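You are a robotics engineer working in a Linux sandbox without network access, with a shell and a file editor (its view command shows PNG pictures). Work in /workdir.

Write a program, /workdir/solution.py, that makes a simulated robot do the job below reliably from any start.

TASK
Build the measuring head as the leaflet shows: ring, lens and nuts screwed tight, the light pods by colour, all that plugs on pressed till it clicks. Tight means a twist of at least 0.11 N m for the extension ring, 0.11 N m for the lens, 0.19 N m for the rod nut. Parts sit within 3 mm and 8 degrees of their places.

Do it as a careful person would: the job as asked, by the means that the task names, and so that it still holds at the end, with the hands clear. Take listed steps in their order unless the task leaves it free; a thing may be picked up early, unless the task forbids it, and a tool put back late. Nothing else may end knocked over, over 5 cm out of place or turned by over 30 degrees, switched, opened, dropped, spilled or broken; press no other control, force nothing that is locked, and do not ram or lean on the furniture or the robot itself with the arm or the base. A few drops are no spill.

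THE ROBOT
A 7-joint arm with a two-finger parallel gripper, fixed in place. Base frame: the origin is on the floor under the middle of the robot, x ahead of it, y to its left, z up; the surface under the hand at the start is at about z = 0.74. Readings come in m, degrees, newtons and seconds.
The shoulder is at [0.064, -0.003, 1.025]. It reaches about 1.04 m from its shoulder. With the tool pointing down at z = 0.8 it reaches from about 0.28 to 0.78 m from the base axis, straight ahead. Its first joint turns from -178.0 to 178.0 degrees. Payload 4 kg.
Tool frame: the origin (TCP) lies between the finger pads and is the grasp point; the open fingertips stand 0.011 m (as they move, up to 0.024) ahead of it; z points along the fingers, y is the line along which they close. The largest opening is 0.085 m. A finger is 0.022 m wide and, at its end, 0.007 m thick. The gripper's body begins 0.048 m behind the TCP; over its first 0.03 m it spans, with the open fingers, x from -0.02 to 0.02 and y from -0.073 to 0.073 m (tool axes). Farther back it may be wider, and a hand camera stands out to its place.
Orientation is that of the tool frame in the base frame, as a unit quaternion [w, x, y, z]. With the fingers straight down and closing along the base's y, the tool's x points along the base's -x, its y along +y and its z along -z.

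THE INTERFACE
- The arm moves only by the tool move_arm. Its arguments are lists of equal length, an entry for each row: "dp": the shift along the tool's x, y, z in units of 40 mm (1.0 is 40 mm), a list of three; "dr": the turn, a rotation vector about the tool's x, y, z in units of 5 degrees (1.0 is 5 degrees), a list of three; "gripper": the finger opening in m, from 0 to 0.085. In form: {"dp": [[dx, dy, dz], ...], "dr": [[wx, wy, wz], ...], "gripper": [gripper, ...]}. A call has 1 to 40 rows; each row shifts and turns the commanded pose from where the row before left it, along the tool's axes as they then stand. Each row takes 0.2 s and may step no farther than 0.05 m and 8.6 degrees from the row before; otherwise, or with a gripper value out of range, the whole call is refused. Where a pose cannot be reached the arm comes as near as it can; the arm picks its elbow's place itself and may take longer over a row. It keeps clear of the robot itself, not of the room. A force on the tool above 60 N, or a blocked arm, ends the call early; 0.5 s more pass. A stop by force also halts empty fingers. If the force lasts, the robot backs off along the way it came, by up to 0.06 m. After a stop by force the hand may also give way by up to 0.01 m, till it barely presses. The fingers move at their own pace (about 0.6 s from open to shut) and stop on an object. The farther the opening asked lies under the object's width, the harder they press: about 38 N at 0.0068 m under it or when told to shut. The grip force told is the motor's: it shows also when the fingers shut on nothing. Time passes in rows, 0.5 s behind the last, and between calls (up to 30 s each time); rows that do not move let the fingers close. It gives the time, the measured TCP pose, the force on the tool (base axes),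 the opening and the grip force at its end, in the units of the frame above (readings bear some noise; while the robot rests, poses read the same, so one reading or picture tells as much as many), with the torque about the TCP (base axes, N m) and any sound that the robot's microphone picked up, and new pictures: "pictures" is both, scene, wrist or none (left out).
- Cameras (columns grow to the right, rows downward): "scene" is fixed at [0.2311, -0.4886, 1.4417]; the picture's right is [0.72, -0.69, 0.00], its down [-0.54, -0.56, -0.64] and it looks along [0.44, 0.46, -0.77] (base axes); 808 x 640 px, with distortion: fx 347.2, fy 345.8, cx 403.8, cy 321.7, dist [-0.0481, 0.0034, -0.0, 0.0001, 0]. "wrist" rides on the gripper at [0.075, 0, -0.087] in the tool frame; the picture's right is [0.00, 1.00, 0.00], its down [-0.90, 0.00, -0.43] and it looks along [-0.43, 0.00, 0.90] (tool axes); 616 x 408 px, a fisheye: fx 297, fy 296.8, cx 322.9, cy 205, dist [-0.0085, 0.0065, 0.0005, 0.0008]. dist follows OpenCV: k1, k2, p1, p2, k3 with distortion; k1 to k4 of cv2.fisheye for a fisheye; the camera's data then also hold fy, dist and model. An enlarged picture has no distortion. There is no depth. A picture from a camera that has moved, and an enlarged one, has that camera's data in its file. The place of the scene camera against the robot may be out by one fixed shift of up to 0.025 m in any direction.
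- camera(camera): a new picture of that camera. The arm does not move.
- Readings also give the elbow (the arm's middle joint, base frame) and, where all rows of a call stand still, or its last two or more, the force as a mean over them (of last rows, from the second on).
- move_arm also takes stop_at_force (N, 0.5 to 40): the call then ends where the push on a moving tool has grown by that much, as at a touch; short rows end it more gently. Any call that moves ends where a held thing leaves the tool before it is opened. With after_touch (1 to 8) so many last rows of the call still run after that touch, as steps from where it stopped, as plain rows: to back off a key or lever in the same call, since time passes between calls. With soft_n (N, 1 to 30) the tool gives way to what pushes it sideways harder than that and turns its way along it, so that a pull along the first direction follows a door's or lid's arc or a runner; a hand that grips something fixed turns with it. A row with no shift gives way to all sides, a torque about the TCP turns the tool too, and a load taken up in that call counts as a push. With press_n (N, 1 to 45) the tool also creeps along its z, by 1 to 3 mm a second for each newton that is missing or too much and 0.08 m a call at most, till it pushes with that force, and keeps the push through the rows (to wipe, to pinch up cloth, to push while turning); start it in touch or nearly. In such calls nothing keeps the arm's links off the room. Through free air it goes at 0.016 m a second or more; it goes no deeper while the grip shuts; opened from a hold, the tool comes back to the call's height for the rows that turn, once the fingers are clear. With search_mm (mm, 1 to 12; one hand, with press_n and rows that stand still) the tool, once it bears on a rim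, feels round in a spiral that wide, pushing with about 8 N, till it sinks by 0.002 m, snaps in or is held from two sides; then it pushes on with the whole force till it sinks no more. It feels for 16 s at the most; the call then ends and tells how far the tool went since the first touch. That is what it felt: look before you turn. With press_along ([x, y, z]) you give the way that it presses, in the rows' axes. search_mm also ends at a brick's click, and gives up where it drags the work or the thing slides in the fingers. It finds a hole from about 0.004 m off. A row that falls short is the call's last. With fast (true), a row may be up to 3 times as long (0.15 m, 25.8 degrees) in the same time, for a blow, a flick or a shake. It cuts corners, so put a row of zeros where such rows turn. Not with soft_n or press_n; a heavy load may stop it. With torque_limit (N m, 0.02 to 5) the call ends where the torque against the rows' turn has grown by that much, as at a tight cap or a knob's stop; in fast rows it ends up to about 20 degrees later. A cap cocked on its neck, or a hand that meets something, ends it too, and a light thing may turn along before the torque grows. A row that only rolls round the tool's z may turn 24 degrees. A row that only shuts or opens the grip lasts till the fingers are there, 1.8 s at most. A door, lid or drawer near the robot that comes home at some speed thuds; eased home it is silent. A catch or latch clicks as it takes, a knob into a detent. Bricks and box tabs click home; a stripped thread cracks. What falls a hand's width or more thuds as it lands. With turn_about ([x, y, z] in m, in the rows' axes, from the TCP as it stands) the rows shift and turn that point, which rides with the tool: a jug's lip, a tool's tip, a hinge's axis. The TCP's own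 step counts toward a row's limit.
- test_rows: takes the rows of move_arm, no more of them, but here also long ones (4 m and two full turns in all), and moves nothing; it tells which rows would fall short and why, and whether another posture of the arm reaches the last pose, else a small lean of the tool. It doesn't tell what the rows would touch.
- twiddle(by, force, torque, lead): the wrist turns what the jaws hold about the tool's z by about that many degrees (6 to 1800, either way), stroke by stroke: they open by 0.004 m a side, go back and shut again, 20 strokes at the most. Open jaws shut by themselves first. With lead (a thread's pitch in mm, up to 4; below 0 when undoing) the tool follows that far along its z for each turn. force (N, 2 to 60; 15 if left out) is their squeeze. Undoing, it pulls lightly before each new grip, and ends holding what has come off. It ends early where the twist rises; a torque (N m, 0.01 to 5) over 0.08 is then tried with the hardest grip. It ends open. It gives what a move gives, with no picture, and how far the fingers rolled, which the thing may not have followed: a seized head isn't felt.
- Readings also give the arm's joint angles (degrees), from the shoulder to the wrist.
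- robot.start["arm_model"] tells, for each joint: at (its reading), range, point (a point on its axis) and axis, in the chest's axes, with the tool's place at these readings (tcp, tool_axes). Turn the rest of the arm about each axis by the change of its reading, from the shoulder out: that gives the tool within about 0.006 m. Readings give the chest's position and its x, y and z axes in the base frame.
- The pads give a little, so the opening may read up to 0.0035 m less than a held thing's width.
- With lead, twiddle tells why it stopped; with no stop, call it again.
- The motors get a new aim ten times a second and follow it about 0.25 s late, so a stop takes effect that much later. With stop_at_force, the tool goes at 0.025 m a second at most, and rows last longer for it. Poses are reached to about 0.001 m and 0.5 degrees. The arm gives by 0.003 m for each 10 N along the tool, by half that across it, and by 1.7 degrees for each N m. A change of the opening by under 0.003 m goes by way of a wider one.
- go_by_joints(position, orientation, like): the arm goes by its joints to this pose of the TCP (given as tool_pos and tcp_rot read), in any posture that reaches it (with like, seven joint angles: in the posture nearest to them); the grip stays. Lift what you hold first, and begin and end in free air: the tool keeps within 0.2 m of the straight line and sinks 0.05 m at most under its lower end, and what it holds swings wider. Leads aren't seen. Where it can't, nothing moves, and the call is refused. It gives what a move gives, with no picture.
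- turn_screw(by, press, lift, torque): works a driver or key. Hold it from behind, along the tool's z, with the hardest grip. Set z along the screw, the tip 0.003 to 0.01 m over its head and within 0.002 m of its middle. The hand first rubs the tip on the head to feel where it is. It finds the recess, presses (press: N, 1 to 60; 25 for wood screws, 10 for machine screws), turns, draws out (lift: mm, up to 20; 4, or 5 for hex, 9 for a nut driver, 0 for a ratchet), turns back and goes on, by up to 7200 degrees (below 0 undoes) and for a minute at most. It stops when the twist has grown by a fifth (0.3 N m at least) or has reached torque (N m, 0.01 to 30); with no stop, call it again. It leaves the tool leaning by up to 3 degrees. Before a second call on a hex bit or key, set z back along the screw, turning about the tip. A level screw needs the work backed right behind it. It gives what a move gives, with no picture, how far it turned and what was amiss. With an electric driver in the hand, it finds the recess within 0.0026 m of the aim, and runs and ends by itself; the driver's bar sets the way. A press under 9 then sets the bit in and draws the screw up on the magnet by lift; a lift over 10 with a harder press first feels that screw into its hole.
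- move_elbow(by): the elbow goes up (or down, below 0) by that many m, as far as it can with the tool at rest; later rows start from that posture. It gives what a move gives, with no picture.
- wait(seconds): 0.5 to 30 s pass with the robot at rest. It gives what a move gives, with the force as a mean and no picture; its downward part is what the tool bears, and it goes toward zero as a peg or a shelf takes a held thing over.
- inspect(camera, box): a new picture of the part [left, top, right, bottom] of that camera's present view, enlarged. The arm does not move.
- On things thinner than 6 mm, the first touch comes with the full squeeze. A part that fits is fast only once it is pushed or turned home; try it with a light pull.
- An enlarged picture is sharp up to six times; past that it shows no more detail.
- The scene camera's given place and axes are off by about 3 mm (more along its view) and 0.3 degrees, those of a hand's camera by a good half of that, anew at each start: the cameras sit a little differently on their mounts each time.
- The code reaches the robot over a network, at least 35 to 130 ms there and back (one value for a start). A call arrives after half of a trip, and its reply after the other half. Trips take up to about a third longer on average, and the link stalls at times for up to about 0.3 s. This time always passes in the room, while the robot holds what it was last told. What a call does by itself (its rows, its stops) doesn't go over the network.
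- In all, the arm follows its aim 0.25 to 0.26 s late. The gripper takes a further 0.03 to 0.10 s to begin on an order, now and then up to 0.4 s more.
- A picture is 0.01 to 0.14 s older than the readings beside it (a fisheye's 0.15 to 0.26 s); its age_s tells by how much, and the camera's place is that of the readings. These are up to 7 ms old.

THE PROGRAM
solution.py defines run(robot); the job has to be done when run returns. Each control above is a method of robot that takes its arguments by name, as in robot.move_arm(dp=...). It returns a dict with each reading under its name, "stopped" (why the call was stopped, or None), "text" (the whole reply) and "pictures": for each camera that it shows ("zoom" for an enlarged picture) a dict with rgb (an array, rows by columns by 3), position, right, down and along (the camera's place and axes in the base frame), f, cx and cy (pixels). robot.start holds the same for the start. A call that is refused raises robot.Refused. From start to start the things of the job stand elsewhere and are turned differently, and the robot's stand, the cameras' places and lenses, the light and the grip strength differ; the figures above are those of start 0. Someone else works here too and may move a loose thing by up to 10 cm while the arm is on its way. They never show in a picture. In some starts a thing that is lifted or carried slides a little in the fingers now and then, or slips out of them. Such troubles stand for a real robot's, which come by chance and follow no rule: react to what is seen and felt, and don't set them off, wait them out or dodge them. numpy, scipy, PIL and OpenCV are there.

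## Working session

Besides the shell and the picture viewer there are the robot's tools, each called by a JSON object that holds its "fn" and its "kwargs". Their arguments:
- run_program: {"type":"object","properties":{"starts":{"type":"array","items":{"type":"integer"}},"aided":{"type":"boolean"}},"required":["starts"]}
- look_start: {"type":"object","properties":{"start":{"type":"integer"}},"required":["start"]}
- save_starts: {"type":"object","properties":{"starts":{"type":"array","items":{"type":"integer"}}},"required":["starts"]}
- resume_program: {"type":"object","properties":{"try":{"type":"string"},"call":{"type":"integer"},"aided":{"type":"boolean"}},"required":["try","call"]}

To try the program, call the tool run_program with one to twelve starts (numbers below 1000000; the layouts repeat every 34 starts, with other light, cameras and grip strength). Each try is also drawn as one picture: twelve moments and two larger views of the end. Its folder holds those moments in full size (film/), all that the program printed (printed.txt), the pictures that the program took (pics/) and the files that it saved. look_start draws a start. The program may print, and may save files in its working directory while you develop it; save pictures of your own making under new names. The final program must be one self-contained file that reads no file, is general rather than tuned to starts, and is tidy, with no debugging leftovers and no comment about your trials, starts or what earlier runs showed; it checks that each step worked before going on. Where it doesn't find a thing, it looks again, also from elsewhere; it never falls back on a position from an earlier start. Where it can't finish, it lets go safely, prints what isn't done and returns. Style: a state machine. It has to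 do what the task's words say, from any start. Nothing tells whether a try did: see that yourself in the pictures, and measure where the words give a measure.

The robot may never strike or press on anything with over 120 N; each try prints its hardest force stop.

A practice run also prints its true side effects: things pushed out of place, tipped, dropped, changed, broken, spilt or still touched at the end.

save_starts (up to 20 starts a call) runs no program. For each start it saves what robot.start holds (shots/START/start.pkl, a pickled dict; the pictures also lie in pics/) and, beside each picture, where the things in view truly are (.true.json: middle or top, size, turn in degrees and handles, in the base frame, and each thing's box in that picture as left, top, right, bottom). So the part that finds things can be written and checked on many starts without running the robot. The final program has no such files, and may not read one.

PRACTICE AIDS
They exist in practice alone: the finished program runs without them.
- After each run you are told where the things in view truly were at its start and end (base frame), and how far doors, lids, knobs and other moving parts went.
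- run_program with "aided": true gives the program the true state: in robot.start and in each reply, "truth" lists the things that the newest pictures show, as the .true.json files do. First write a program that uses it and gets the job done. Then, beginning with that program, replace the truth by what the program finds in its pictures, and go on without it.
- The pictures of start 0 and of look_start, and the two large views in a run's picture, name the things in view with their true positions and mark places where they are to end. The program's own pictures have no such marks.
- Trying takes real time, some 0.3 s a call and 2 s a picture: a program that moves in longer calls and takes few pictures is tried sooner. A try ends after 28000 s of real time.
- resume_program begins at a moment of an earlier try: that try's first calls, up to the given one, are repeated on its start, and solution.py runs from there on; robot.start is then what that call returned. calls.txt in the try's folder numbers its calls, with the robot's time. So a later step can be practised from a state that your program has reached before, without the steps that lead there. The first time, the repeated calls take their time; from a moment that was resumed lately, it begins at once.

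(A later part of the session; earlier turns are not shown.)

```bash
cd /workdir; cat src/i_job.py
```

```text
# ---------------------------------------------------------------- measuring from near by

def calibrate(plate, views, mount_error):
    """Fits the plate's pose and the hand camera's error on its mount to views from several sides."""
    marks = corners_of(PLATE_FITTINGS[:4])
    fits = [fit(PLATE_FITTINGS, snap(PLATE_FITTINGS, plate, view, 6, 2), [view], [1, 1, 0, 0, 0, 1])[0] for view in views]

    def errors(state):
        points = apply(plate @ standing(*state[:2], 0, state[2]), marks)
        misses = [(view.project(points, view.given @ nudge(state[3:])) - view.project(apply(pose, marks))).ravel()
                  / view.scale(points[0]) for view, pose in zip(views, fits)]
        return np.concatenate([*misses, state[3:] / [4, 4, 1, 0.3, 0.3, 0.3]])

    state = least_squares(errors, np.zeros(9), loss="soft_l1", f_scale=0.5).x
    mount_error[:] = state[3:]
    plate = plate @ standing(*state[:2], 0, state[2])
    for _ in range(2):
        plate, share = fit(PLATE_FITTINGS, plate, views, [1, 1, 0, 0, 0, 0.5], mount_error=mount_error)
    return plate, share


def measure_held(shape, held, view, width):
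    """A part's pose in the tool frame, as before or after a slide between the pads, and the share of its edges found."""
    pads, pose = view.tool @ shift(z=fingertip(width) - 8), view.tool @ held
    spread = [0.7, 0.3, 0.7, 0.4, 1.0, 0.4]
    best, share = fit(shape, pose, [view], spread, pads)
    for ranges in ([6, 0, 10, 0, 20, 0], [12, 0, 16, 0, 90, 0]):
        slid = align(shape, pose, [view], ranges, pads, max(1.0, radius_of(shape) / 40))
        slid, slid_share = fit(shape, align(shape, slid, [view], [1, 0, 1, 0, 3, 0], pads, 0.4), [view], spread, pads)
        if slid_share > 1.15 * share:
            best, share = slid, slid_share
        if share > 0.5:
            break
    return inverse(view.tool) @ best, share


def measure_seated(part, seat, view):
    """The pose of a part on its seat or on the way down to it, and the share of its edges found."""
    pose = align(part.shape, seat @ shift(z=part.entry / 2), [view], [0, 0, part.entry / 2 + 1.5, 0, 0, 0])
    return fit(part.shape, pose, [view], [0.4, 0.4, 1, 0, 0, 0.5 * bool(part.period)])


def pod_steps(bridge, view):
    """For each pod the seat whose ring has its colour. Empty if the view leaves a doubt."""
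    band = np.array([r * heading(angle) for r in (8, 9.2, 10.4) for angle in range(0, 360, 15)])
    suits = np.array([lookup(view.maps, view.project(apply(bridge, band + [x, y, 10]))).mean(0) for x, y in POD_PINS])
    suits = suits[:, [COLOURS.index(colour) for colour in POD_COLOURS.values()]].T / 255
    pins = linear_sum_assignment(suits, maximize=True)[1]
    if (suits[range(4), pins][1:] < 0.3).any():
        return []
    return [(name + " pod", bridge @ shift(*POD_PINS[pin], 10)) for name, pin in zip(POD_COLOURS, pins)]


# ---------------------------------------------------------------- the job

class Job:
    """The state machine. Each state is a method that does its share of the work and returns the next state."""
    MOST_EFFORT = 32  # grasps and mishaps that one step of the leaflet may take

    def __init__(self, robot):
        self.arm = Arm(robot)
        self.bench = self.task = self.goal = self.unchecked = None
        self.sought = self.vantages = self.lead = None
        self.views, self.steps, self.unfound = [], [], set()
        self.effort, self.headroom = 0, 0.0
        self.fast = self.pushed = self.turned = False

    def run(self):
        state = self.survey
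        while state:
            try:
                state = state() if self.effort <= self.MOST_EFFORT else self.give_up()
            except Stopped:
                state = self.recover
            except self.arm.robot.Refused:
                state = self.give_up

    # -- helpers

    def carried(self):
        load = [(hand_shape(round(max(self.arm.width, self.arm.grip))), np.eye(4))]
        return load + [(self.bench.held.part.shape, self.task.held)] if self.bench.held else load

    def has_load(self):
        return self.arm.squeeze > 5 and self.arm.width > 9

    def holds(self):
        """Whether the part is between the pads the way that was planned."""
        return self.has_load() and -4.5 < self.arm.width - self.task.width < 3

    def rise(self, least=0, rest=0):
        """Goes straight up into free air, gently at first."""
        poses = Room(self.bench).way_up(self.arm.pose, self.carried(), least)
        self.arm.go(*poses[1:3], *poses[4:-1:3], *poses[3:][-1:], rest=rest)

    def travel(self, tool, least=0, opening=None):
        """Goes by a free way to a pose in free air, at least so far above the given one."""
        self.rise()
        if opening is not None:
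            self.arm.grip = opening
        room, carried = Room(self.bench), self.carried()
        above = room.way_up(tool, carried, least)[-1]
        self.arm.go(*room.route(self.arm.station, above, carried, self.headroom), rest=2)

    def come_down(self, tool, rest=0):
        """Moves over a pose on the present level, and goes down to it with care."""
        over_it = within_reach(shift(z=max(0.0, self.arm.pose[2, 3] - tool[2, 3])) @ tool)
        if np.greater(apart(self.arm.pose, over_it), (2.5, 1.5)).any():
            self.arm.go(over_it)
        self.arm.lower(tool, rest)

    def look_round(self, point, size=330):
        view = self.arm.look(point, size)
        if self.bench.held:
            self.bench.held.pose = view.tool @ self.task.held
        self.bench.refresh(view)
        return view

    def look_at(self, shape, pose):
        return self.arm.look(apply(pose, middle_of(shape)), 2 * radius_of(shape) + 45)

    def station_over(self, point, height, roll):
        return from_polar(azimuth(point), np.clip(radius(point), 340, 640), TABLE + height, roll)

    def let_go(self):
        """Eases the push and opens the fingers a little."""
        self.arm.press(1.5, rows=3)
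        self.arm.set_grip(max(self.task.opening, self.arm.width + 2 * GAP))
        self.bench.held = None

    def lose(self):
        """Opens the fingers, and notes that the part has left them about here and has to be found again."""
        thing, self.bench.held = self.task.thing, None
        self.arm.set_grip(max(self.arm.grip, self.task.opening))
        thing.pose = self.arm.pose @ self.task.held
        self.bench.last_seen[thing.kind], self.bench.refuted = thing.middle, []
        self.bench.fallen.add(thing.kind)
        self.unfound.discard(thing.kind)
        self.sought, self.vantages = thing.kind, None
        self.fast = self.pushed = self.turned = False

    def doubt(self, thing):
        """Gives up what is believed of a thing, so as to examine it."""
        self.bench.forget(thing)
        self.sought, self.lead = thing.kind, thing.middle
        return self.examine

    def on_thread(self):
        """Whether the held part may have taken on the thread of its seat."""
        part, pose = self.task.thing.part, self.arm.pose @ self.task.held
        return part.joint == "screw" and apart(pose, self.steps[0][1])[0] < part.entry + 8

    def measure_slide(self):
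        """Measures how the part lies in the fingers. Tells how far it has slid and turned; endless if it is not seen."""
        task, shape, before = self.task, self.task.thing.part.shape, self.task.held
        view = self.bench.shade(self.look_at(shape, self.arm.pose @ before))
        if len(visible_edges(shape, view.tool @ before, view)[0]) < 30:
            return 0.0
        held, share = measure_held(shape, before, view, task.width)
        if share < 0.35:
            return np.inf
        task.held = held
        distance, angle = apart(before, held)
        return max(distance, angle / 2.5)

    def leave_on_seat(self):
        self.unchecked, self.bench.held = self.task.thing, None
        self.unchecked.pose = self.goal
        self.bench.loose.append(self.unchecked)

    def choose_goal(self):
        """Settles where the held part goes: as planned or, if that cannot be done any more, onto the table."""
        task, part, room = self.task, self.task.thing.part, Room(self.bench, slack=0.8)
        spots = room.free_spots(part.shape, task.thing.middle, task.lane)
        askew = part.joint == "screw" and np.hypot(*task.held[:2, 3]) > 1.5
        purposes = ["mount", "stand", "lay"]
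        for purpose in purposes[max(purposes.index(task.purpose), askew):]:
            kept = [[self.goal]] if self.goal is not None and purpose == task.purpose else []
            goal = best_goal(room, replace(task, purpose=purpose), kept + goals_for(part, purpose, self.steps[0][1], spots))
            if goal is not None:
                task.purpose, self.goal = purpose, goal
                return True
        return False

    # -- states

    def survey(self):
        """Sweeps the hand camera over the bench and finds the base plate and the leaflet."""
        arm, self.views = self.arm, []
        arm.unfold()
        angles = np.arange(-56, 85, 28) + 9 * (self.effort % 3)
        for angle in angles[::-1] if azimuth(arm.pose[:3, 3]) > 14 else angles:
            arm.go(*curve(arm.station, [angle - 4, 520, 1060, 90, 0, 0]), rest=2)
            self.views += [arm.look(from_polar(angle, away, TABLE)[:3, 3], size) for away, size in ((400, 440), (740, 520))]
        tint = table_tint(self.views)
        for view in self.views:
            view.maps = colour_maps(view, tint)
        score, plate = find_plate(self.views)
        if score < 0.35:
            self.effort += 8
            return self.survey
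        self.bench = Bench(plate, tint)
        self.bench.leaflet = find_leaflet(self.views, plate)[1]
        return self.take_stock

    def take_stock(self):
        """Measures the plate from near by, then finds the rack and the parts in the sweep's pictures."""
        arm, bench, near = self.arm, self.bench, []
        for height, roll in ((200, 90), (140, 0), (200, -90)):
            self.travel(self.station_over(bench.plate[:3, 3], height, roll))
            near += [arm.look(apply(bench.plate, [0, -12, 25]), size) for size in (260, 130)]
        bench.plate, share = calibrate(bench.plate, near, arm.mount_error)
        if share < 0.35:
            arm.mount_error[:], self.bench = 0, None
            self.effort += 8
            return self.survey
        for view in self.views:
            view.pose = view.given @ nudge(arm.mount_error)
        bench.search([bench.prepare(view) for view in self.views + near[::2]])
        self.views, self.steps, self.effort = [], [(kind, bench.plate @ seat) for kind, seat in STEPS], 0
        return self.choose

    def choose(self):
        """Decides what to take hold of next. Parts that are not accounted for are looked for first."""
        if self.unchecked:
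            return self.check
        if not self.steps:
            return self.finish if len(self.bench.mounted) > len(STEPS) else self.read_rings
        kind, seat = self.steps[0]
        wanted = [missing for missing in self.bench.missing() if missing not in self.unfound]
        self.task, self.goal = None if wanted else next_task(self.bench, kind, seat), None
        if self.task:
            self.sought = self.vantages = None
            return self.approach
        for thing in [] if wanted else [thing for thing in self.bench.loose if thing.kind == kind]:
            if not thing.examined:
                return self.doubt(thing)
            # What cannot be taken hold of may be a false find, so the search goes on elsewhere.
            self.bench.forget(thing)
            self.bench.refuted.append((kind, thing.middle))
            self.effort += 6
        if self.sought not in (wanted or [kind]):
            self.sought, self.vantages = (wanted or [kind])[0], None
        return self.search

    def search(self):
        """Looks from one more place: first where the part was last seen, then all over the bench."""
        bench, known = self.bench, list(self.bench.loose)
        if self.vantages is None:
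            last = bench.last_seen.get(self.sought, bench.plate[:3, 3])
            grid = apply(bench.plate, [[x, y, 0] for x in range(-480, 481, 240) for y in (-130, 70, 270) if x or y < 200])
            points = [np.array([*last[:2], TABLE]), *sorted(grid, key=lambda point: np.linalg.norm(point - last))]
            self.vantages = [(points[0], -90), *((point, roll) for roll in (90, -90) for point in points)]
        if not self.vantages:
            again = self.sought in self.unfound
            self.unfound.add(self.sought)
            self.sought, bench.refuted = None, []
            return self.give_up if again else self.choose
        point, roll = self.vantages.pop(0)
        self.travel(self.station_over(point, 220, roll))
        view = self.look_round(point, 400)
        found = [thing for thing in bench.loose if thing not in known and thing.kind == self.sought]
        if found and self.sought in bench.fallen:
            return self.doubt(found[0])
        self.lead = bench.lead(self.sought, view) if self.sought in bench.missing() else None
        return self.choose if self.lead is None else self.examine

    def examine(self):
        """Looks from three sides at a place where the sought part may lie askew or on top of something."""
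        bench, views = self.bench, []
        for roll in np.copysign(90, self.arm.station[3]) * np.array([1, 0, -1]):
            self.travel(self.station_over(self.lead, self.lead[2] - TABLE + 110, roll))
            views.append(bench.prepare(self.arm.look(self.lead, 2 * radius_of(PARTS[self.sought].shape) + 100)))
            for thing in bench.loose:
                views[-1].blind(thing.part.shape, thing.pose)
        bench.identify(self.sought, self.lead, views)
        return self.choose

    def approach(self):
        """Goes over the thing, and looks whether it and its neighbours are still where they were."""
        self.effort += 1
        thing = self.task.thing
        self.travel(self.task.tool, 70, self.task.opening)
        self.look_round(thing.middle)
        self.task = next_task(self.bench, *self.steps[0])
        if not self.task or self.task.thing is not thing:
            return self.choose
        if np.greater(apart(shift(z=self.arm.pose[2, 3] - self.task.tool[2, 3]) @ self.task.tool, self.arm.pose), (8, 6)).any():
            self.travel(self.task.tool, 0, self.task.opening)
        self.arm.grip = self.task.opening
        return self.shove if isinstance(self.task, Shove) else self.grasp

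    def grasp(self):
        """Measures the part from just above, and closes the fingers on it."""
        arm, bench, task, thing = self.arm, self.bench, self.task, self.task.thing
        shape = thing.part.shape
        above = shift(z=highest(shape, thing.pose) + 10 - lowest(hand_shape(round(task.opening))[:2], task.tool))
        self.come_down(above @ task.tool, rest=2)
        pose, share = measure_resting(thing, bench.prepare(self.look_at(shape, thing.pose)))
        if share < (0.35 if thing.examined else 0.5):
            return self.doubt(thing)
        tool, thing.pose = pose @ inverse(thing.pose) @ task.tool, pose
        arm.settle(above @ tool, 1.5)
        arm.lower(tool)
        arm.settle(tool, 0.5 if thing.part.joint == "screw" else 1.0)
        arm.set_grip(0)
        bench.forget(thing)
        if not (self.has_load() if task.purpose == "pluck" else self.holds()):
            if thing.examined and not self.has_load():
                bench.refuted.append((thing.kind, thing.middle))
            arm.set_grip(task.opening)
            return self.choose
        x, _, z = apply(inverse(arm.pose), thing.middle) - apply(task.held, middle_of(shape))
        bench.held, task.held = thing, shift(x, 0, z) @ task.held
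        return self.draw_off if self.on_thread() else self.carry

    def draw_off(self):
        """Lifts a part off its seat without tugging. If the thread has taken, the part is screwed home where it is;
        if that has failed before, it is unscrewed."""
        arm, part = self.arm, self.task.thing.part
        for _ in range(5):
            height = arm.pose[2, 3]
            arm.press(-3.5, rows=8)
            if arm.pose[2, 3] > height + part.entry + 3 or not self.has_load():
                self.turned = False
                return self.carry
            if not self.turned and self.task.purpose == "mount":
                self.goal = self.steps[0][1]
                return self.screw
            arm.twiddle(-1800, part.twist + 0.25, -part.lead)
            arm.set_grip(0)
        self.let_go()
        self.lose()
        return self.choose

    def shove(self):
        """Sets the shut fingers down in the bridge's middle hole or behind a part, and moves it along the table."""
        arm, task = self.arm, self.task
        along = task.way / np.linalg.norm(task.way)
        self.come_down(task.tool)
        arm.move(shift(*task.way) @ task.tool, step=20, stop_at_force=15)
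        task.thing.pose = shift(*along * max(0.0, (arm.pose - task.tool)[:3, 3] @ along - PLAY)) @ task.thing.pose
        arm.go(shift(*-6 * along) @ arm.pose, step=5)
        self.rise(90, rest=2)
        self.look_round(task.thing.middle)
        return self.choose

    def carry(self):
        """Brings the held part over its goal, and measures how it lies in the fingers."""
        task, part = self.task, self.task.thing.part
        if task.purpose == "pluck" or not self.choose_goal():
            return self.drop_off
        goal = self.goal
        self.travel(goal @ inverse(task.held), 12 + part.entry * (task.purpose == "mount"))
        if not self.holds():
            return self.recover
        slide = self.measure_slide()
        if np.isinf(slide):
            return self.drop_off
        self.look_round(goal[:3, 3])
        if not self.choose_goal() or self.goal is not goal or slide > 3:
            self.effort += 1
            return self.carry
        return self.insert if task.purpose == "mount" else self.set_down

    def set_down(self):
        """Sets the held part on the table. If something is in the way there, another spot is taken."""
        thing, tool = self.task.thing, self.goal @ inverse(self.task.held)
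        try:
            self.come_down(shift(z=4) @ tool)
        except Stopped:
            if self.arm.pose[2, 3] > tool[2, 3] + 8:
                self.task.lane, self.goal = (*self.task.lane, apply(self.goal, skin_of(thing.part.shape))), None
                return self.recover
        self.arm.press(4, rows=6)
        thing.pose = shift(*(self.arm.pose - tool)[:2, 3]) @ self.goal
        self.let_go()
        self.bench.loose.append(thing)
        self.rise(70, rest=2)
        self.look_round(thing.middle)
        return self.choose

    def drop_off(self):
        """Puts a part that hangs askew down on a free spot, however it may come to lie."""
        self.effort += 1
        self.lay_down_anyhow()
        return self.choose

    def lay_down_anyhow(self):
        self.arm.move(rest=3)
        if self.has_load():
            spot = Room(self.bench).free_spots(self.task.thing.part.shape, self.arm.pose[:3, 3])[0]
            tool = self.station_over(spot, 0, 0)
            tool = shift(z=TABLE - min(lowest(shape, tool @ pose) for shape, pose in self.carried())) @ tool
            self.travel(tool)
            self.arm.move(shift(z=3) @ tool, step=20, stop_at_force=4)
            self.arm.press(3, rows=6)
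            self.let_go()
        self.lose()

    def insert(self):
        """Sets the held part onto its seat, feeling for the way in where it has to."""
        arm, part = self.arm, self.task.thing.part
        tool = self.goal @ inverse(self.task.held)
        entry = shift(z=part.entry + 2) @ tool
        self.come_down(shift(z=1) @ entry)
        arm.settle(entry, 0.45, 0.3 if part.period == 360 else 0.8)
        if not self.holds() or self.measure_slide() > 1:
            return self.recover
        firm = min(0.6 * arm.squeeze, 25) if part.joint == "plug" else 10
        arm.clicked = self.fast = self.pushed = False
        if part.joint == "screw":
            return self.screw
        if part.joint == "slide":
            arm.move(shift(z=2) @ tool, step=20, stop_at_force=5)
        for force, options in ((0.4 * firm, {}), (0.7 * firm, {}), (firm, {"search_mm": 3}), (firm, {})):
            if not self.holds():
                return self.recover
            arm.press(force, **options)
            self.fast = arm.clicked if part.joint == "plug" else arm.pose[2, 3] < tool[2, 3] + 1.5
            if self.fast:
                break
        self.task.tries += 1
        stuck = not self.fast and self.holds() and arm.pose[2, 3] > tool[2, 3] + 2.5
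        if stuck and (part.joint == "slide" or self.task.tries < 2):
            arm.press(1.5, rows=3)
            self.effort += 1
            return self.carry
        self.let_go()
        self.leave_on_seat()
        return self.check

    def screw(self):
        """Turns the part down its thread till the twist is well over what counts as tight."""
        part = self.task.thing.part
        self.arm.press(5, rows=8)
        self.leave_on_seat()
        self.fast, self.turned = False, True
        for spare in [0.09] * int(part.entry / part.lead / 2.5 + 1) + [0.04]:
            stopped = self.arm.twiddle(1800, part.twist + spare, part.lead)
            if stopped:
                self.fast = "torque" in stopped
                break
        return self.check

    def check(self):
        """Looks whether the part sits on its seat. If so, and if it clicked or came tight, the step is done."""
        bench, thing, part = self.bench, self.unchecked, self.unchecked.part
        self.rise(30, rest=2)
        bench.forget(thing)
        self.unchecked = None
        thing.pose, share = measure_seated(part, self.goal, bench.prepare(self.look_at(part.shape, self.goal)))
        home = share > 0.35 and abs(thing.pose[2, 3] - self.goal[2, 3]) < 2
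        if (home and (self.fast or part.joint == "slide")) or (self.fast and part.joint == "plug"):
            thing.pose = self.goal
            bench.mounted.append(thing)
            self.steps.pop(0)
            self.effort, self.headroom, self.turned, bench.refuted = 0, 0.0, False, []
        elif share > 0.35 and part.joint == "plug" and not self.pushed:
            return self.push
        elif share > 0.35:
            if thing.kind == "filter" and thing.kind in bench.fallen:
                # A filter looks the same both ways up, but plugs on only one way.
                thing.pose = thing.pose @ shift(z=part.body.z1) @ UPSIDE_DOWN
            bench.loose.append(thing)
        return self.choose

    def push(self):
        """Presses a part that has not clicked yet with the fingertips."""
        arm, thing = self.arm, self.task.thing
        tool = self.goal @ shift(z=thing.pose[2, 3] - self.goal[2, 3]) @ inverse(self.task.held)
        arm.set_grip(self.task.width - 9)
        above = shift(z=highest(thing.part.shape, thing.pose) + 4 - lowest(hand_shape(round(arm.grip))[:2], tool))
        arm.clicked, self.pushed = False, True
        self.leave_on_seat()
        self.come_down(above @ tool)
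        for force in (10, 25, 40):
            if not arm.clicked:
                arm.press(force)
        arm.press(1.5, rows=3)
        self.fast = arm.clicked
        return self.check

    def read_rings(self):
        """Measures the bridge as the nuts have clamped it, and reads which pod goes where."""
        bridge = next(thing for thing in self.bench.mounted if thing.kind == "bridge")
        self.travel(self.station_over(bridge.middle, 170 + 20 * (self.effort % 4), (90, -90, 0)[self.effort % 3]))
        view = self.arm.look(bridge.middle, 220)
        view.maps = colour_maps(view, self.bench.tint)
        for thing in self.bench.mounted:
            if thing.kind == "nut":
                view.blind(thing.part.shape, thing.pose)
        pose, share = measure_resting(bridge, view)
        self.steps = pod_steps(pose, view) if share > 0.35 else []
        self.effort = 0 if self.steps else self.effort + 1
        return self.choose

    def recover(self):
        """After a bump or a slip: sees what is still in the fingers, and goes on from higher up."""
        self.effort += 1
        if not self.steps:
            return self.choose if self.bench and self.bench.mounted else self.survey
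        self.arm.move(rest=3)
        if self.bench.held and not self.has_load():
            self.lose()
            if self.goal is not None and self.task.purpose == "mount" and gap(self.task.thing.pose, self.goal) < 10:
                self.leave_on_seat()
            return self.choose
        if self.bench.held and self.on_thread():
            return self.draw_off
        self.headroom += 30
        self.rise(30)
        return self.choose if not self.bench.held else self.carry if self.holds() else self.drop_off

    def give_up(self):
        """Puts down what is held, stands clear and tells what is left."""
        try:
            if self.bench and self.bench.held:
                self.lay_down_anyhow()
            if self.bench:
                self.rise(100)
        except (Stopped, self.arm.robot.Refused) as trouble:
            print("Could not stand clear:", trouble)
        kinds = [kind for kind, part in PARTS.items() for _ in range(part.count)]
        for thing in self.bench.mounted if self.bench else ():
            kinds.remove(thing.kind)
        print("Not done:", ", ".join(kinds) or "standing clear")

    def finish(self):
        self.rise(100)
        print("The measuring head is built.")


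def run(robot):
    Job(robot).run()
```

```bash
cd /workdir; cat src/a_geometry.py src/b_parts.py src/c_hand.py
```

```text
"""Builds the measuring head of the leaflet.

Lengths are in mm and angles in degrees. A pose is a 4x4 matrix. A part's own frame has its origin in the middle of
its underside, with z up. All measuring is done with the hand camera, by fitting the known shapes to enlarged pictures.
"""
from dataclasses import dataclass, replace
from functools import lru_cache, reduce
from itertools import product

import cv2
import numpy as np
from scipy.optimize import least_squares, linear_sum_assignment
from scipy.spatial import cKDTree
from scipy.spatial.transform import Rotation

TABLE = 740.0


# ---------------------------------------------------------------- poses

def shift(x=0.0, y=0.0, z=0.0):
    pose = np.eye(4)
    pose[:3, 3] = x, y, z
    return pose


def turn(x=0.0, y=0.0, z=0.0):
    """The turn by this rotation vector."""
    pose = np.eye(4)
    pose[:3, :3] = Rotation.from_rotvec([x, y, z], degrees=True).as_matrix()
    return pose


def nudge(step):
    return shift(*step[:3]) @ turn(*step[3:])


def inverse(pose):
    return np.linalg.inv(pose)


def apply(pose, points):
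    return np.asarray(points, float) @ pose[:3, :3].T + pose[:3, 3]


def rotation_vector(pose):
    return Rotation.from_matrix(pose[:3, :3]).as_rotvec(degrees=True)


def wrap(angle, period=360.0):
    return (angle + period / 2) % period - period / 2


def yaw_of(pose):
    return np.degrees(np.arctan2(pose[1, 0], pose[0, 0]))


def lean_of(pose):
    """The angle between a pose's z axis and the upward direction."""
    return np.degrees(np.arccos(np.clip(pose[2, 2], -1, 1)))


def standing(x, y, z, yaw=0.0):
    return shift(x, y, z) @ turn(z=yaw)


def gap(one, other):
    """The level distance between two poses."""
    return float(np.hypot(*(one[:2, 3] - other[:2, 3])))


def heading(angle):
    return np.array([np.cos(np.radians(angle)), np.sin(np.radians(angle)), 0.0])


# ---------------------------------------------------------------- shapes

@dataclass(frozen=True)
class Disc:
    """An upright cylinder. One without height is a round mark on a face."""
    r: float
    z0: float
    z1: float
    colour: str = ""
    x: float = 0.0
    y: float = 0.0

    def corners(self):
        return Block(2 * self.r, 2 * self.r, self.z0, self.z1, x=self.x, y=self.y).corners()

    def edges(self, eye, count):
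        """Points on the rims and on the outline as seen from the eye, and the direction of the edge at each."""
        a = (np.arange(count) + 0.5) * 2 * np.pi / count
        ring = np.stack([self.x + self.r * np.cos(a), self.y + self.r * np.sin(a), 0 * a], 1)
        along = np.stack([-np.sin(a), np.cos(a), 0 * a], 1)
        points, ways = [ring + [0, 0, self.z1]], [along]
        if self.z1 > self.z0:
            points.append(ring + [0, 0, self.z0])
            ways.append(along)
            away = np.hypot(eye[0] - self.x, eye[1] - self.y)
            rows = int(count * min(0.5, (self.z1 - self.z0) / (6 * self.r + 20)))
            for side in (-1, 1):
                b = np.arctan2(eye[1] - self.y, eye[0] - self.x) + side * np.arccos(min(1.0, self.r / away))
                z = self.z0 + (self.z1 - self.z0) * (np.arange(rows) + 0.5) / max(rows, 1)
                points.append(np.stack([0 * z + self.x + self.r * np.cos(b), 0 * z + self.y + self.r * np.sin(b), z], 1))
                ways.append(np.tile([0.0, 0.0, 1.0], (rows, 1)))
        return np.vstack(points), np.vstack(ways)

    def span(self, start, way, inset):
        """Where the lines start + t * way enter and leave the solid."""
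        p, d = start[..., :2] - [self.x, self.y], way[..., :2]
        a, b = (d * d).sum(-1) + 1e-12, (p * d).sum(-1)
        square = b * b - a * ((p * p).sum(-1) - (self.r - inset) ** 2)
        root = np.sqrt(np.maximum(square, 0))
        low, high = slab(start[..., 2], way[..., 2], self.z0 + inset, self.z1 - inset)
        return np.maximum(low, (-b - root) / a), np.where(square > 0, np.minimum(high, (root - b) / a), -np.inf)

    def distance(self, points):
        """How far the points lie outside the solid; below 0 inside."""
        return outside([np.hypot(points[..., 0] - self.x, points[..., 1] - self.y) - self.r,
                        np.maximum(self.z0 - points[..., 2], points[..., 2] - self.z1)])

    def skin(self, pitch):
        a = np.linspace(0, 2 * np.pi, int(2 * np.pi * self.r / pitch) + 4, endpoint=False)
        return np.array([[self.x + self.r * np.cos(b), self.y + self.r * np.sin(b), z]
                         for z in np.linspace(self.z0, self.z1, int((self.z1 - self.z0) / pitch) + 2) for b in a]
                        + [[self.x, self.y, self.z1]])


@dataclass(frozen=True)
class Block:
    """A box. One without height is a rectangular mark on a face."""
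    length: float
    width: float
    z0: float
    z1: float
    colour: str = ""
    x: float = 0.0
    y: float = 0.0

    def corners(self):
        return np.array([[self.x + i * self.length / 2, self.y + j * self.width / 2, z]
                         for z in (self.z1, self.z0) for i, j in ((-1, -1), (1, -1), (1, 1), (-1, 1))])

    def edges(self, eye, count):
        corners = self.corners()
        pairs = [(k, (k + 1) % 4) for k in range(4)]
        if self.z1 > self.z0:
            pairs += [(4 + k, 4 + (k + 1) % 4) for k in range(4)] + [(k, k + 4) for k in range(4)]
        points, ways = [], []
        for i, j in pairs:
            line = corners[j] - corners[i]
            size = np.linalg.norm(line)
            rows = int(count * min(0.5, size / 80))
            points.append(corners[i] + line * (0.06 + 0.88 * (np.arange(rows)[:, None] + 0.5) / max(rows, 1)))
            ways.append(np.tile(line / size, (rows, 1)))
        return np.vstack(points), np.vstack(ways)

    def span(self, start, way, inset):
        limits = ((self.x - self.length / 2, self.x + self.length / 2),
                  (self.y - self.width / 2, self.y + self.width / 2), (self.z0, self.z1))
        spans = [slab(start[..., k], way[..., k], a + inset, b - inset) for k, (a, b) in enumerate(limits)]
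        return reduce(np.maximum, [s[0] for s in spans]), reduce(np.minimum, [s[1] for s in spans])

    def distance(self, points):
        return outside([np.abs(points[..., 0] - self.x) - self.length / 2, np.abs(points[..., 1] - self.y) - self.width / 2,
                        np.maximum(self.z0 - points[..., 2], points[..., 2] - self.z1)])

    def skin(self, pitch):
        axes = [np.linspace(a, b, int((b - a) / pitch) + 2) for a, b in zip(self.corners()[4], self.corners()[2])]
        grid = np.stack(np.meshgrid(*axes, indexing="ij"), -1)
        outer = np.ones(grid.shape[:3], bool)
        outer[1:-1, 1:-1, 1:-1] = False
        return grid[outer]


def outside(excesses):
    return np.sqrt(sum(np.maximum(e, 0) ** 2 for e in excesses)) + np.minimum(reduce(np.maximum, excesses), 0)


def slab(start, way, low, high):
    way = np.where(np.abs(way) < 1e-12, 1e-12, way)
    a, b = (low - start) / way, (high - start) / way
    return np.minimum(a, b), np.maximum(a, b)


def solids(shape):
    return [s for s in shape if s.z1 > s.z0]


@lru_cache(maxsize=500)
def bounds(shape, grow=0.0):
    """The box round a shape."""
    corners = np.vstack([solid.corners() for solid in shape])
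    low, high = corners.min(0) - grow, corners.max(0) + grow
    return Block(*(high - low)[:2], low[2], high[2], "", *(high + low)[:2] / 2)


def middle_of(shape):
    return bounds(shape).corners().mean(0)


def radius_of(shape):
    box = bounds(shape)
    return max(box.length, box.width, box.z1 - box.z0) / 2


@lru_cache(maxsize=100)
def skin_of(shape, pitch=4.0):
    """Points all over a shape."""
    return np.vstack([solid.skin(pitch) for solid in solids(shape)])


@lru_cache(maxsize=500)
def corners_of(shape):
    return np.vstack([solid.corners() for solid in shape])


def lowest(shape, pose):
    return apply(pose, corners_of(shape))[:, 2].min()


def highest(shape, pose):
    return apply(pose, corners_of(shape))[:, 2].max()


def over(top, pose, points):
    """How far the points lie outside the outline of a flat top; below 0 inside."""
    return replace(top, z0=-np.inf, z1=np.inf).distance(apply(inverse(pose), points))


def hidden(points, eye, shape, inset=0.3):
    """Which of the points the shape hides from the eye."""
    result = np.zeros(len(points), bool)
    for solid in solids(shape):
        if solid.z1 - solid.z0 > 2 * inset:
            enter, leave = solid.span(points, eye - points, inset)
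            result |= (enter < leave) & (leave > 0) & (enter < 1)
    return result


# ---------------------------------------------------------------- the things of the job

PLATE_TOP, BRIDGE_SEAT, BRIDGE_TOP = 12.0, 82.0, 92.0
RODS = ((-82.0, 8.0), (82.0, 8.0))
LASER_PINS = ((-52.0, -46.0), (52.0, -46.0))
POD_PINS = ((-33.0, -17.0), (33.0, -17.0), (33.0, 17.0), (-33.0, 17.0))
RACK_PINS = (-69.0, -23.0, 23.0, 69.0)
POD_COLOURS = {"white": "grey", "blue": "blue", "green": "green", "red": "red"}

# The base plate is bolted to the bench. Its frame lies under the camera's header, x along the rods, y to the back.
BENCH = Block(1200, 690, -40, 0, y=107)
WALL = 440.0
PLATE_SLAB = (Block(216, 112, 0, PLATE_TOP, "grey", y=-12),)
PLATE_TABS = tuple(piece for x in (-120, 120) for piece in (Block(24, 20, 0, 4, x=x, y=-12), Disc(4, 4, 7, "", x, -12)))
PLATE_FITTINGS = (Block(15.66, 15.66, PLATE_TOP, 16.9, "black"), Block(25.66, 6.7, PLATE_TOP, 16.9, "black", y=-46),
                  *(Disc(3.4, PLATE_TOP, 20, "gold", x, y) for x, y in LASER_PINS),
                  *(Disc(3.8, PLATE_TOP, 98.6, "", x, y) for x, y in RODS))
PLATE = PLATE_SLAB + PLATE_TABS + PLATE_FITTINGS
RACK_SLAB = (Block(183, 44, 0, 10, "grey"),)
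RACK = RACK_SLAB + tuple(Disc(3, 10, 19, "", x) for x in RACK_PINS)
# The leaflet's frame lies on its lower edge; leant back, its y runs up the sheet.
LEAFLET = Block(421, 297, -3, 0, y=148.5)
LEAFLET_LEAN = turn(x=61.4)
LEAFLET_STAND = Block(421, 220, 0, 0, y=110)

UPRIGHT, ON_SIDE, ON_END, UPSIDE_DOWN = np.eye(4), turn(x=90), turn(y=90), turn(x=180)


@dataclass(frozen=True)
class Part:
    """A kind of part: how it looks, how it is held and how it is joined."""
    shape: tuple
    key: str  # the colour by which it is spotted
    body: object  # the piece that the pads close on
    floor: float  # the fingertips stay this high above its foot
    joint: str  # plug, screw or slide
    entry: float  # this high above its seat it is just free
    period: int = 0  # the turn after which it fits again; 0 for a round part
    count: int = 1
    twist: float = 0.0  # N m that count as tight
    lead: float = 0.0


def pod(colour):
    return Part((Disc(8.9, 0, 8, colour), Disc(8.9, 8, 14.2, colour), Disc(6.5, 15.5, 15.5, "grey"),
                 Disc(5.5, 15.5, 15.5, "grey"), Disc(3.5, 0, 0)), colour, Disc(8.85, 0, 14), 3.0, "plug", 7.0)


PARTS = {
    "camera": Part((Block(35.8, 35.8, 0, 24, "blue"), Disc(15.7, 24, 30, "grey"), Disc(13.4, 30, 30, "blue"),
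                    Block(17, 17, 0, 0)), "blue", Block(36, 36, 0, 24), 5.0, "plug", 7.0, period=90),
    "ring": Part((Disc(12.6, 0, 4, "gold"), Disc(15.7, 4, 16, "gold"), Disc(13.4, 16, 16), Disc(10, 0, 0)),
                 "gold", Disc(15.7, 4, 16), 6.5, "screw", 4.0, twist=0.11, lead=1.0),
    "lens": Part((Disc(12.6, 0, 4.5), Disc(15.9, 4.5, 16.8, "black"), Disc(15.9, 16.8, 18.1),
                  Disc(15.9, 18.1, 30.4, "black"), Disc(12.9, 30.4, 35.4, "black"), Disc(10.5, 37, 37)),
                 "black", Disc(15.8, 4.5, 30), 11.0, "screw", 4.0, twist=0.11, lead=1.0),
    "filter": Part((Disc(15.65, 0, 11, "grey"), Disc(13.15, 11, 11, "purple"), Disc(13.15, 0, 0, "purple")),
                   "purple", Disc(15.65, 0, 11), 2.5, "plug", 6.5),
    "driver": Part((Block(43.8, 19.8, 0, 12, "green"), *(Block(1.7, 15.8, 12, 18, x=5 * k) for k in range(-3, 4)),
                    Block(27, 8, 0, 0)), "green", Block(44, 20, 0, 12), 3.0, "plug", 7.0, period=180),
    "laser": Part((Disc(6.9, 0, 16, "black"), Disc(6.9, 16, 25, "gold"), Disc(6.9, 25, 31, "black"),
                   Disc(6.7, 31, 41, "gold"), Disc(6.9, 10.5, 10.5, "black"), Disc(2.5, 41.6, 41.6)),
                  "gold", Disc(7, 0, 41), 18.0, "plug", 10.0, count=2),
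    "tube": Part((Disc(7.75, 0, 70, "grey"), Disc(4.9, 70, 70), Disc(4.9, 0, 0)),
                 "grey", Disc(8, 0, 70), 46.0, "slide", 88.0, count=2),
    "bridge": Part((Block(191.8, 57.6, 0, 10, "black"), Disc(19, 10, 10), Disc(19, 0, 0),
                    *(Disc(4.65, z, z, "", x, y) for x, y in RODS for z in (0, 10)),
                    *(Block(40, 8, 10, 10, "gold", x, -23) for x in (-72, 72)),
                    *(Disc(r, 10, 10, "", x, y) for r in (11.6, 6.8) for x, y in POD_PINS),
                    *(Disc(2.9, 10, 16, "", x, y) for x, y in POD_PINS)),
                   "black", Block(192, 58, 0, 10), 1.8, "slide", 18.0, period=360),
    "nut": Part((Disc(8, 0, 3, "red"), Disc(12.75, 3, 14.5, "red"), Disc(4.4, 14.5, 14.5), Disc(4.4, 0, 0)),
                "red", Disc(12.75, 3, 14.5), 3.5, "screw", 8.0, count=2, twist=0.19, lead=1.15),
    **{name + " pod": pod(colour) for name, colour in POD_COLOURS.items()},
}

# The steps of the leaflet up to the pods, whose seats are read off the bridge: part and seat in the plate's frame.
STEPS = (("camera", shift(z=PLATE_TOP)), ("ring", shift(z=38)), ("lens", shift(z=50)), ("filter", shift(z=81)),
         ("driver", shift(0, -46, PLATE_TOP)), *(("laser", shift(x, y, PLATE_TOP)) for x, y in LASER_PINS),
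         *(("tube", shift(x, y, PLATE_TOP)) for x, y in RODS), ("bridge", shift(z=BRIDGE_SEAT)),
         *(("nut", shift(x, y, BRIDGE_TOP)) for x, y in RODS))


@dataclass(eq=False)
class Thing:
    kind: str
    pose: np.ndarray
    score: float = 1.0
    examined: bool = False  # whether it has been measured from several sides

    @property
    def part(self):
        return PARTS[self.kind]

    @property
    def middle(self):
        return apply(self.pose, middle_of(self.part.shape))

    @property
    def lying(self):
        return 45 < lean_of(self.pose) < 135

    @property
    def has_yaw(self):
        return bool(self.part.period) or self.lying


def resting(shape, rest, yaw, point):
    """The pose in which a shape, laid as rest says, has its middle over a point and its underside on its level."""
    pose = turn(z=yaw) @ rest
    middle, corners = apply(pose, middle_of(shape)), apply(pose, bounds(shape).corners())
    return shift(point[0] - middle[0], point[1] - middle[1], point[2] - corners[:, 2].min()) @ pose


def rests_of(part):
    """The ways in which a part can rest, each with the turn after which it looks the same."""
    rests = [(UPRIGHT, part.period), (UPSIDE_DOWN, part.period)]
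    if part.period < 360:
        rests.append((ON_SIDE, 360))
    if part.period == 180:
        rests.append((ON_END, 360))
    return rests


# ---------------------------------------------------------------- the hand and its reach

WIDEST = 85.0
DOWN = turn(x=180)
MOUNT = shift(75, 0, -88) @ turn(y=-25.5) @ turn(z=90)
SHOULDER = np.array([60.0, 0.0, 1025.0])
UPPER_ARM, FOREARM, WRIST = 420.0, 314.0, np.array([0.0, 0.0, -309.5])
NEAREST, FARTHEST = 255.0, 714.0


def fingertip(opening):
    """How far the fingertips stand ahead of the TCP."""
    return np.sqrt(57.5 ** 2 - (opening / 2 - 5.5) ** 2) - 33


@lru_cache(maxsize=200)
def hand_shape(opening):
    """Boxes that enclose the hand, in the tool frame: the two pads first, the hand camera's housing last."""
    tip, inner = fingertip(opening), opening / 2
    elbow = 66 + max(0.0, inner - 20) / 2
    finger = ((22, inner, inner + 8, tip - 38, tip), (15, inner, inner + 15, tip - 42, tip - 5),
              (30, inner + 2, inner + 35, tip - 60, tip - 38), (36, 0, inner + 18, -85, tip - 50),
              (28, inner + 15, (inner + 35 + elbow) / 2, -70, tip - 50), (28, 20, elbow, -97, tip - 72))
    return (*(Block(depth, far - near, z0, z1, y=side * (near + far) / 2)
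              for depth, near, far, z0, z1 in finger for side in (-1, 1)),
            Block(40, 86, -100, -51), Block(78, 78, -170, -100), Block(96, 96, -360, -170),
            Block(24, 36, -123, -84, x=-44), Block(50, 92, -172, -133, x=57), Block(70, 36, -128, -84, x=68))


def azimuth(point):
    return np.degrees(np.arctan2(point[1] - SHOULDER[1], point[0] - SHOULDER[0]))


def radius(point):
    return float(np.hypot(*(point[:2] - SHOULDER[:2])))


def tilt_of(tool):
    return 180 - lean_of(tool)


def polar(tool):
    """A tool's pose as azimuth, radius, height, roll against the azimuth, and tilt about two level axes."""
    axis = np.cross([0, 0, -1], tool[:3, 2])
    tilt = axis / (np.linalg.norm(axis) + 1e-12) * tilt_of(tool)
    angle = azimuth(tool[:3, 3])
    roll = wrap(yaw_of(turn(*-tilt) @ tool) - angle)
    return np.array([angle, radius(tool[:3, 3]), tool[2, 3], roll, *apply(turn(z=-angle), tilt)[:2]])


def from_polar(angle, away, z, roll=0.0, sideways=0.0, inward=0.0):
    return shift(*SHOULDER[:2], z) @ turn(z=angle) @ shift(away) @ turn(sideways, inward) @ turn(z=roll) @ DOWN


def within_reach(tool):
    """The tool's pose, drawn in or pushed out on its level as far as the arm's length needs."""
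    wrist = apply(tool, WRIST)
    near, far = (np.sqrt(max(0.0, span ** 2 - (wrist[2] - SHOULDER[2]) ** 2)) for span in (NEAREST, FARTHEST))
    return shift(*heading(azimuth(wrist)) * (np.clip(radius(wrist), near, far) - radius(wrist))) @ tool


def reachable(tool):
    """Whether the arm, with its elbow up, takes this pose well inside the stops of its joints."""
    line = apply(tool, WRIST) - SHOULDER
    span = np.linalg.norm(line)
    if not NEAREST <= span <= FARTHEST:
        return False
    along, across = line / span, heading(azimuth(line + SHOULDER) + 90)
    rise = np.arccos((UPPER_ARM ** 2 + span ** 2 - FOREARM ** 2) / (2 * UPPER_ARM * span))
    forearm = (line - UPPER_ARM * (np.cos(rise) * along + np.sin(rise) * np.cross(along, across))) / FOREARM
    hinge = np.cross(forearm, tool[:3, 2])
    bend = np.degrees(np.arctan2(np.linalg.norm(hinge), forearm @ tool[:3, 2]))
    hinge /= np.linalg.norm(hinge) + 1e-9
    return 15 < bend < 110 and hinge @ across > 0 and hinge @ tool[:3, 1] < 0.8 and abs(polar(tool)[3]) < 146
```

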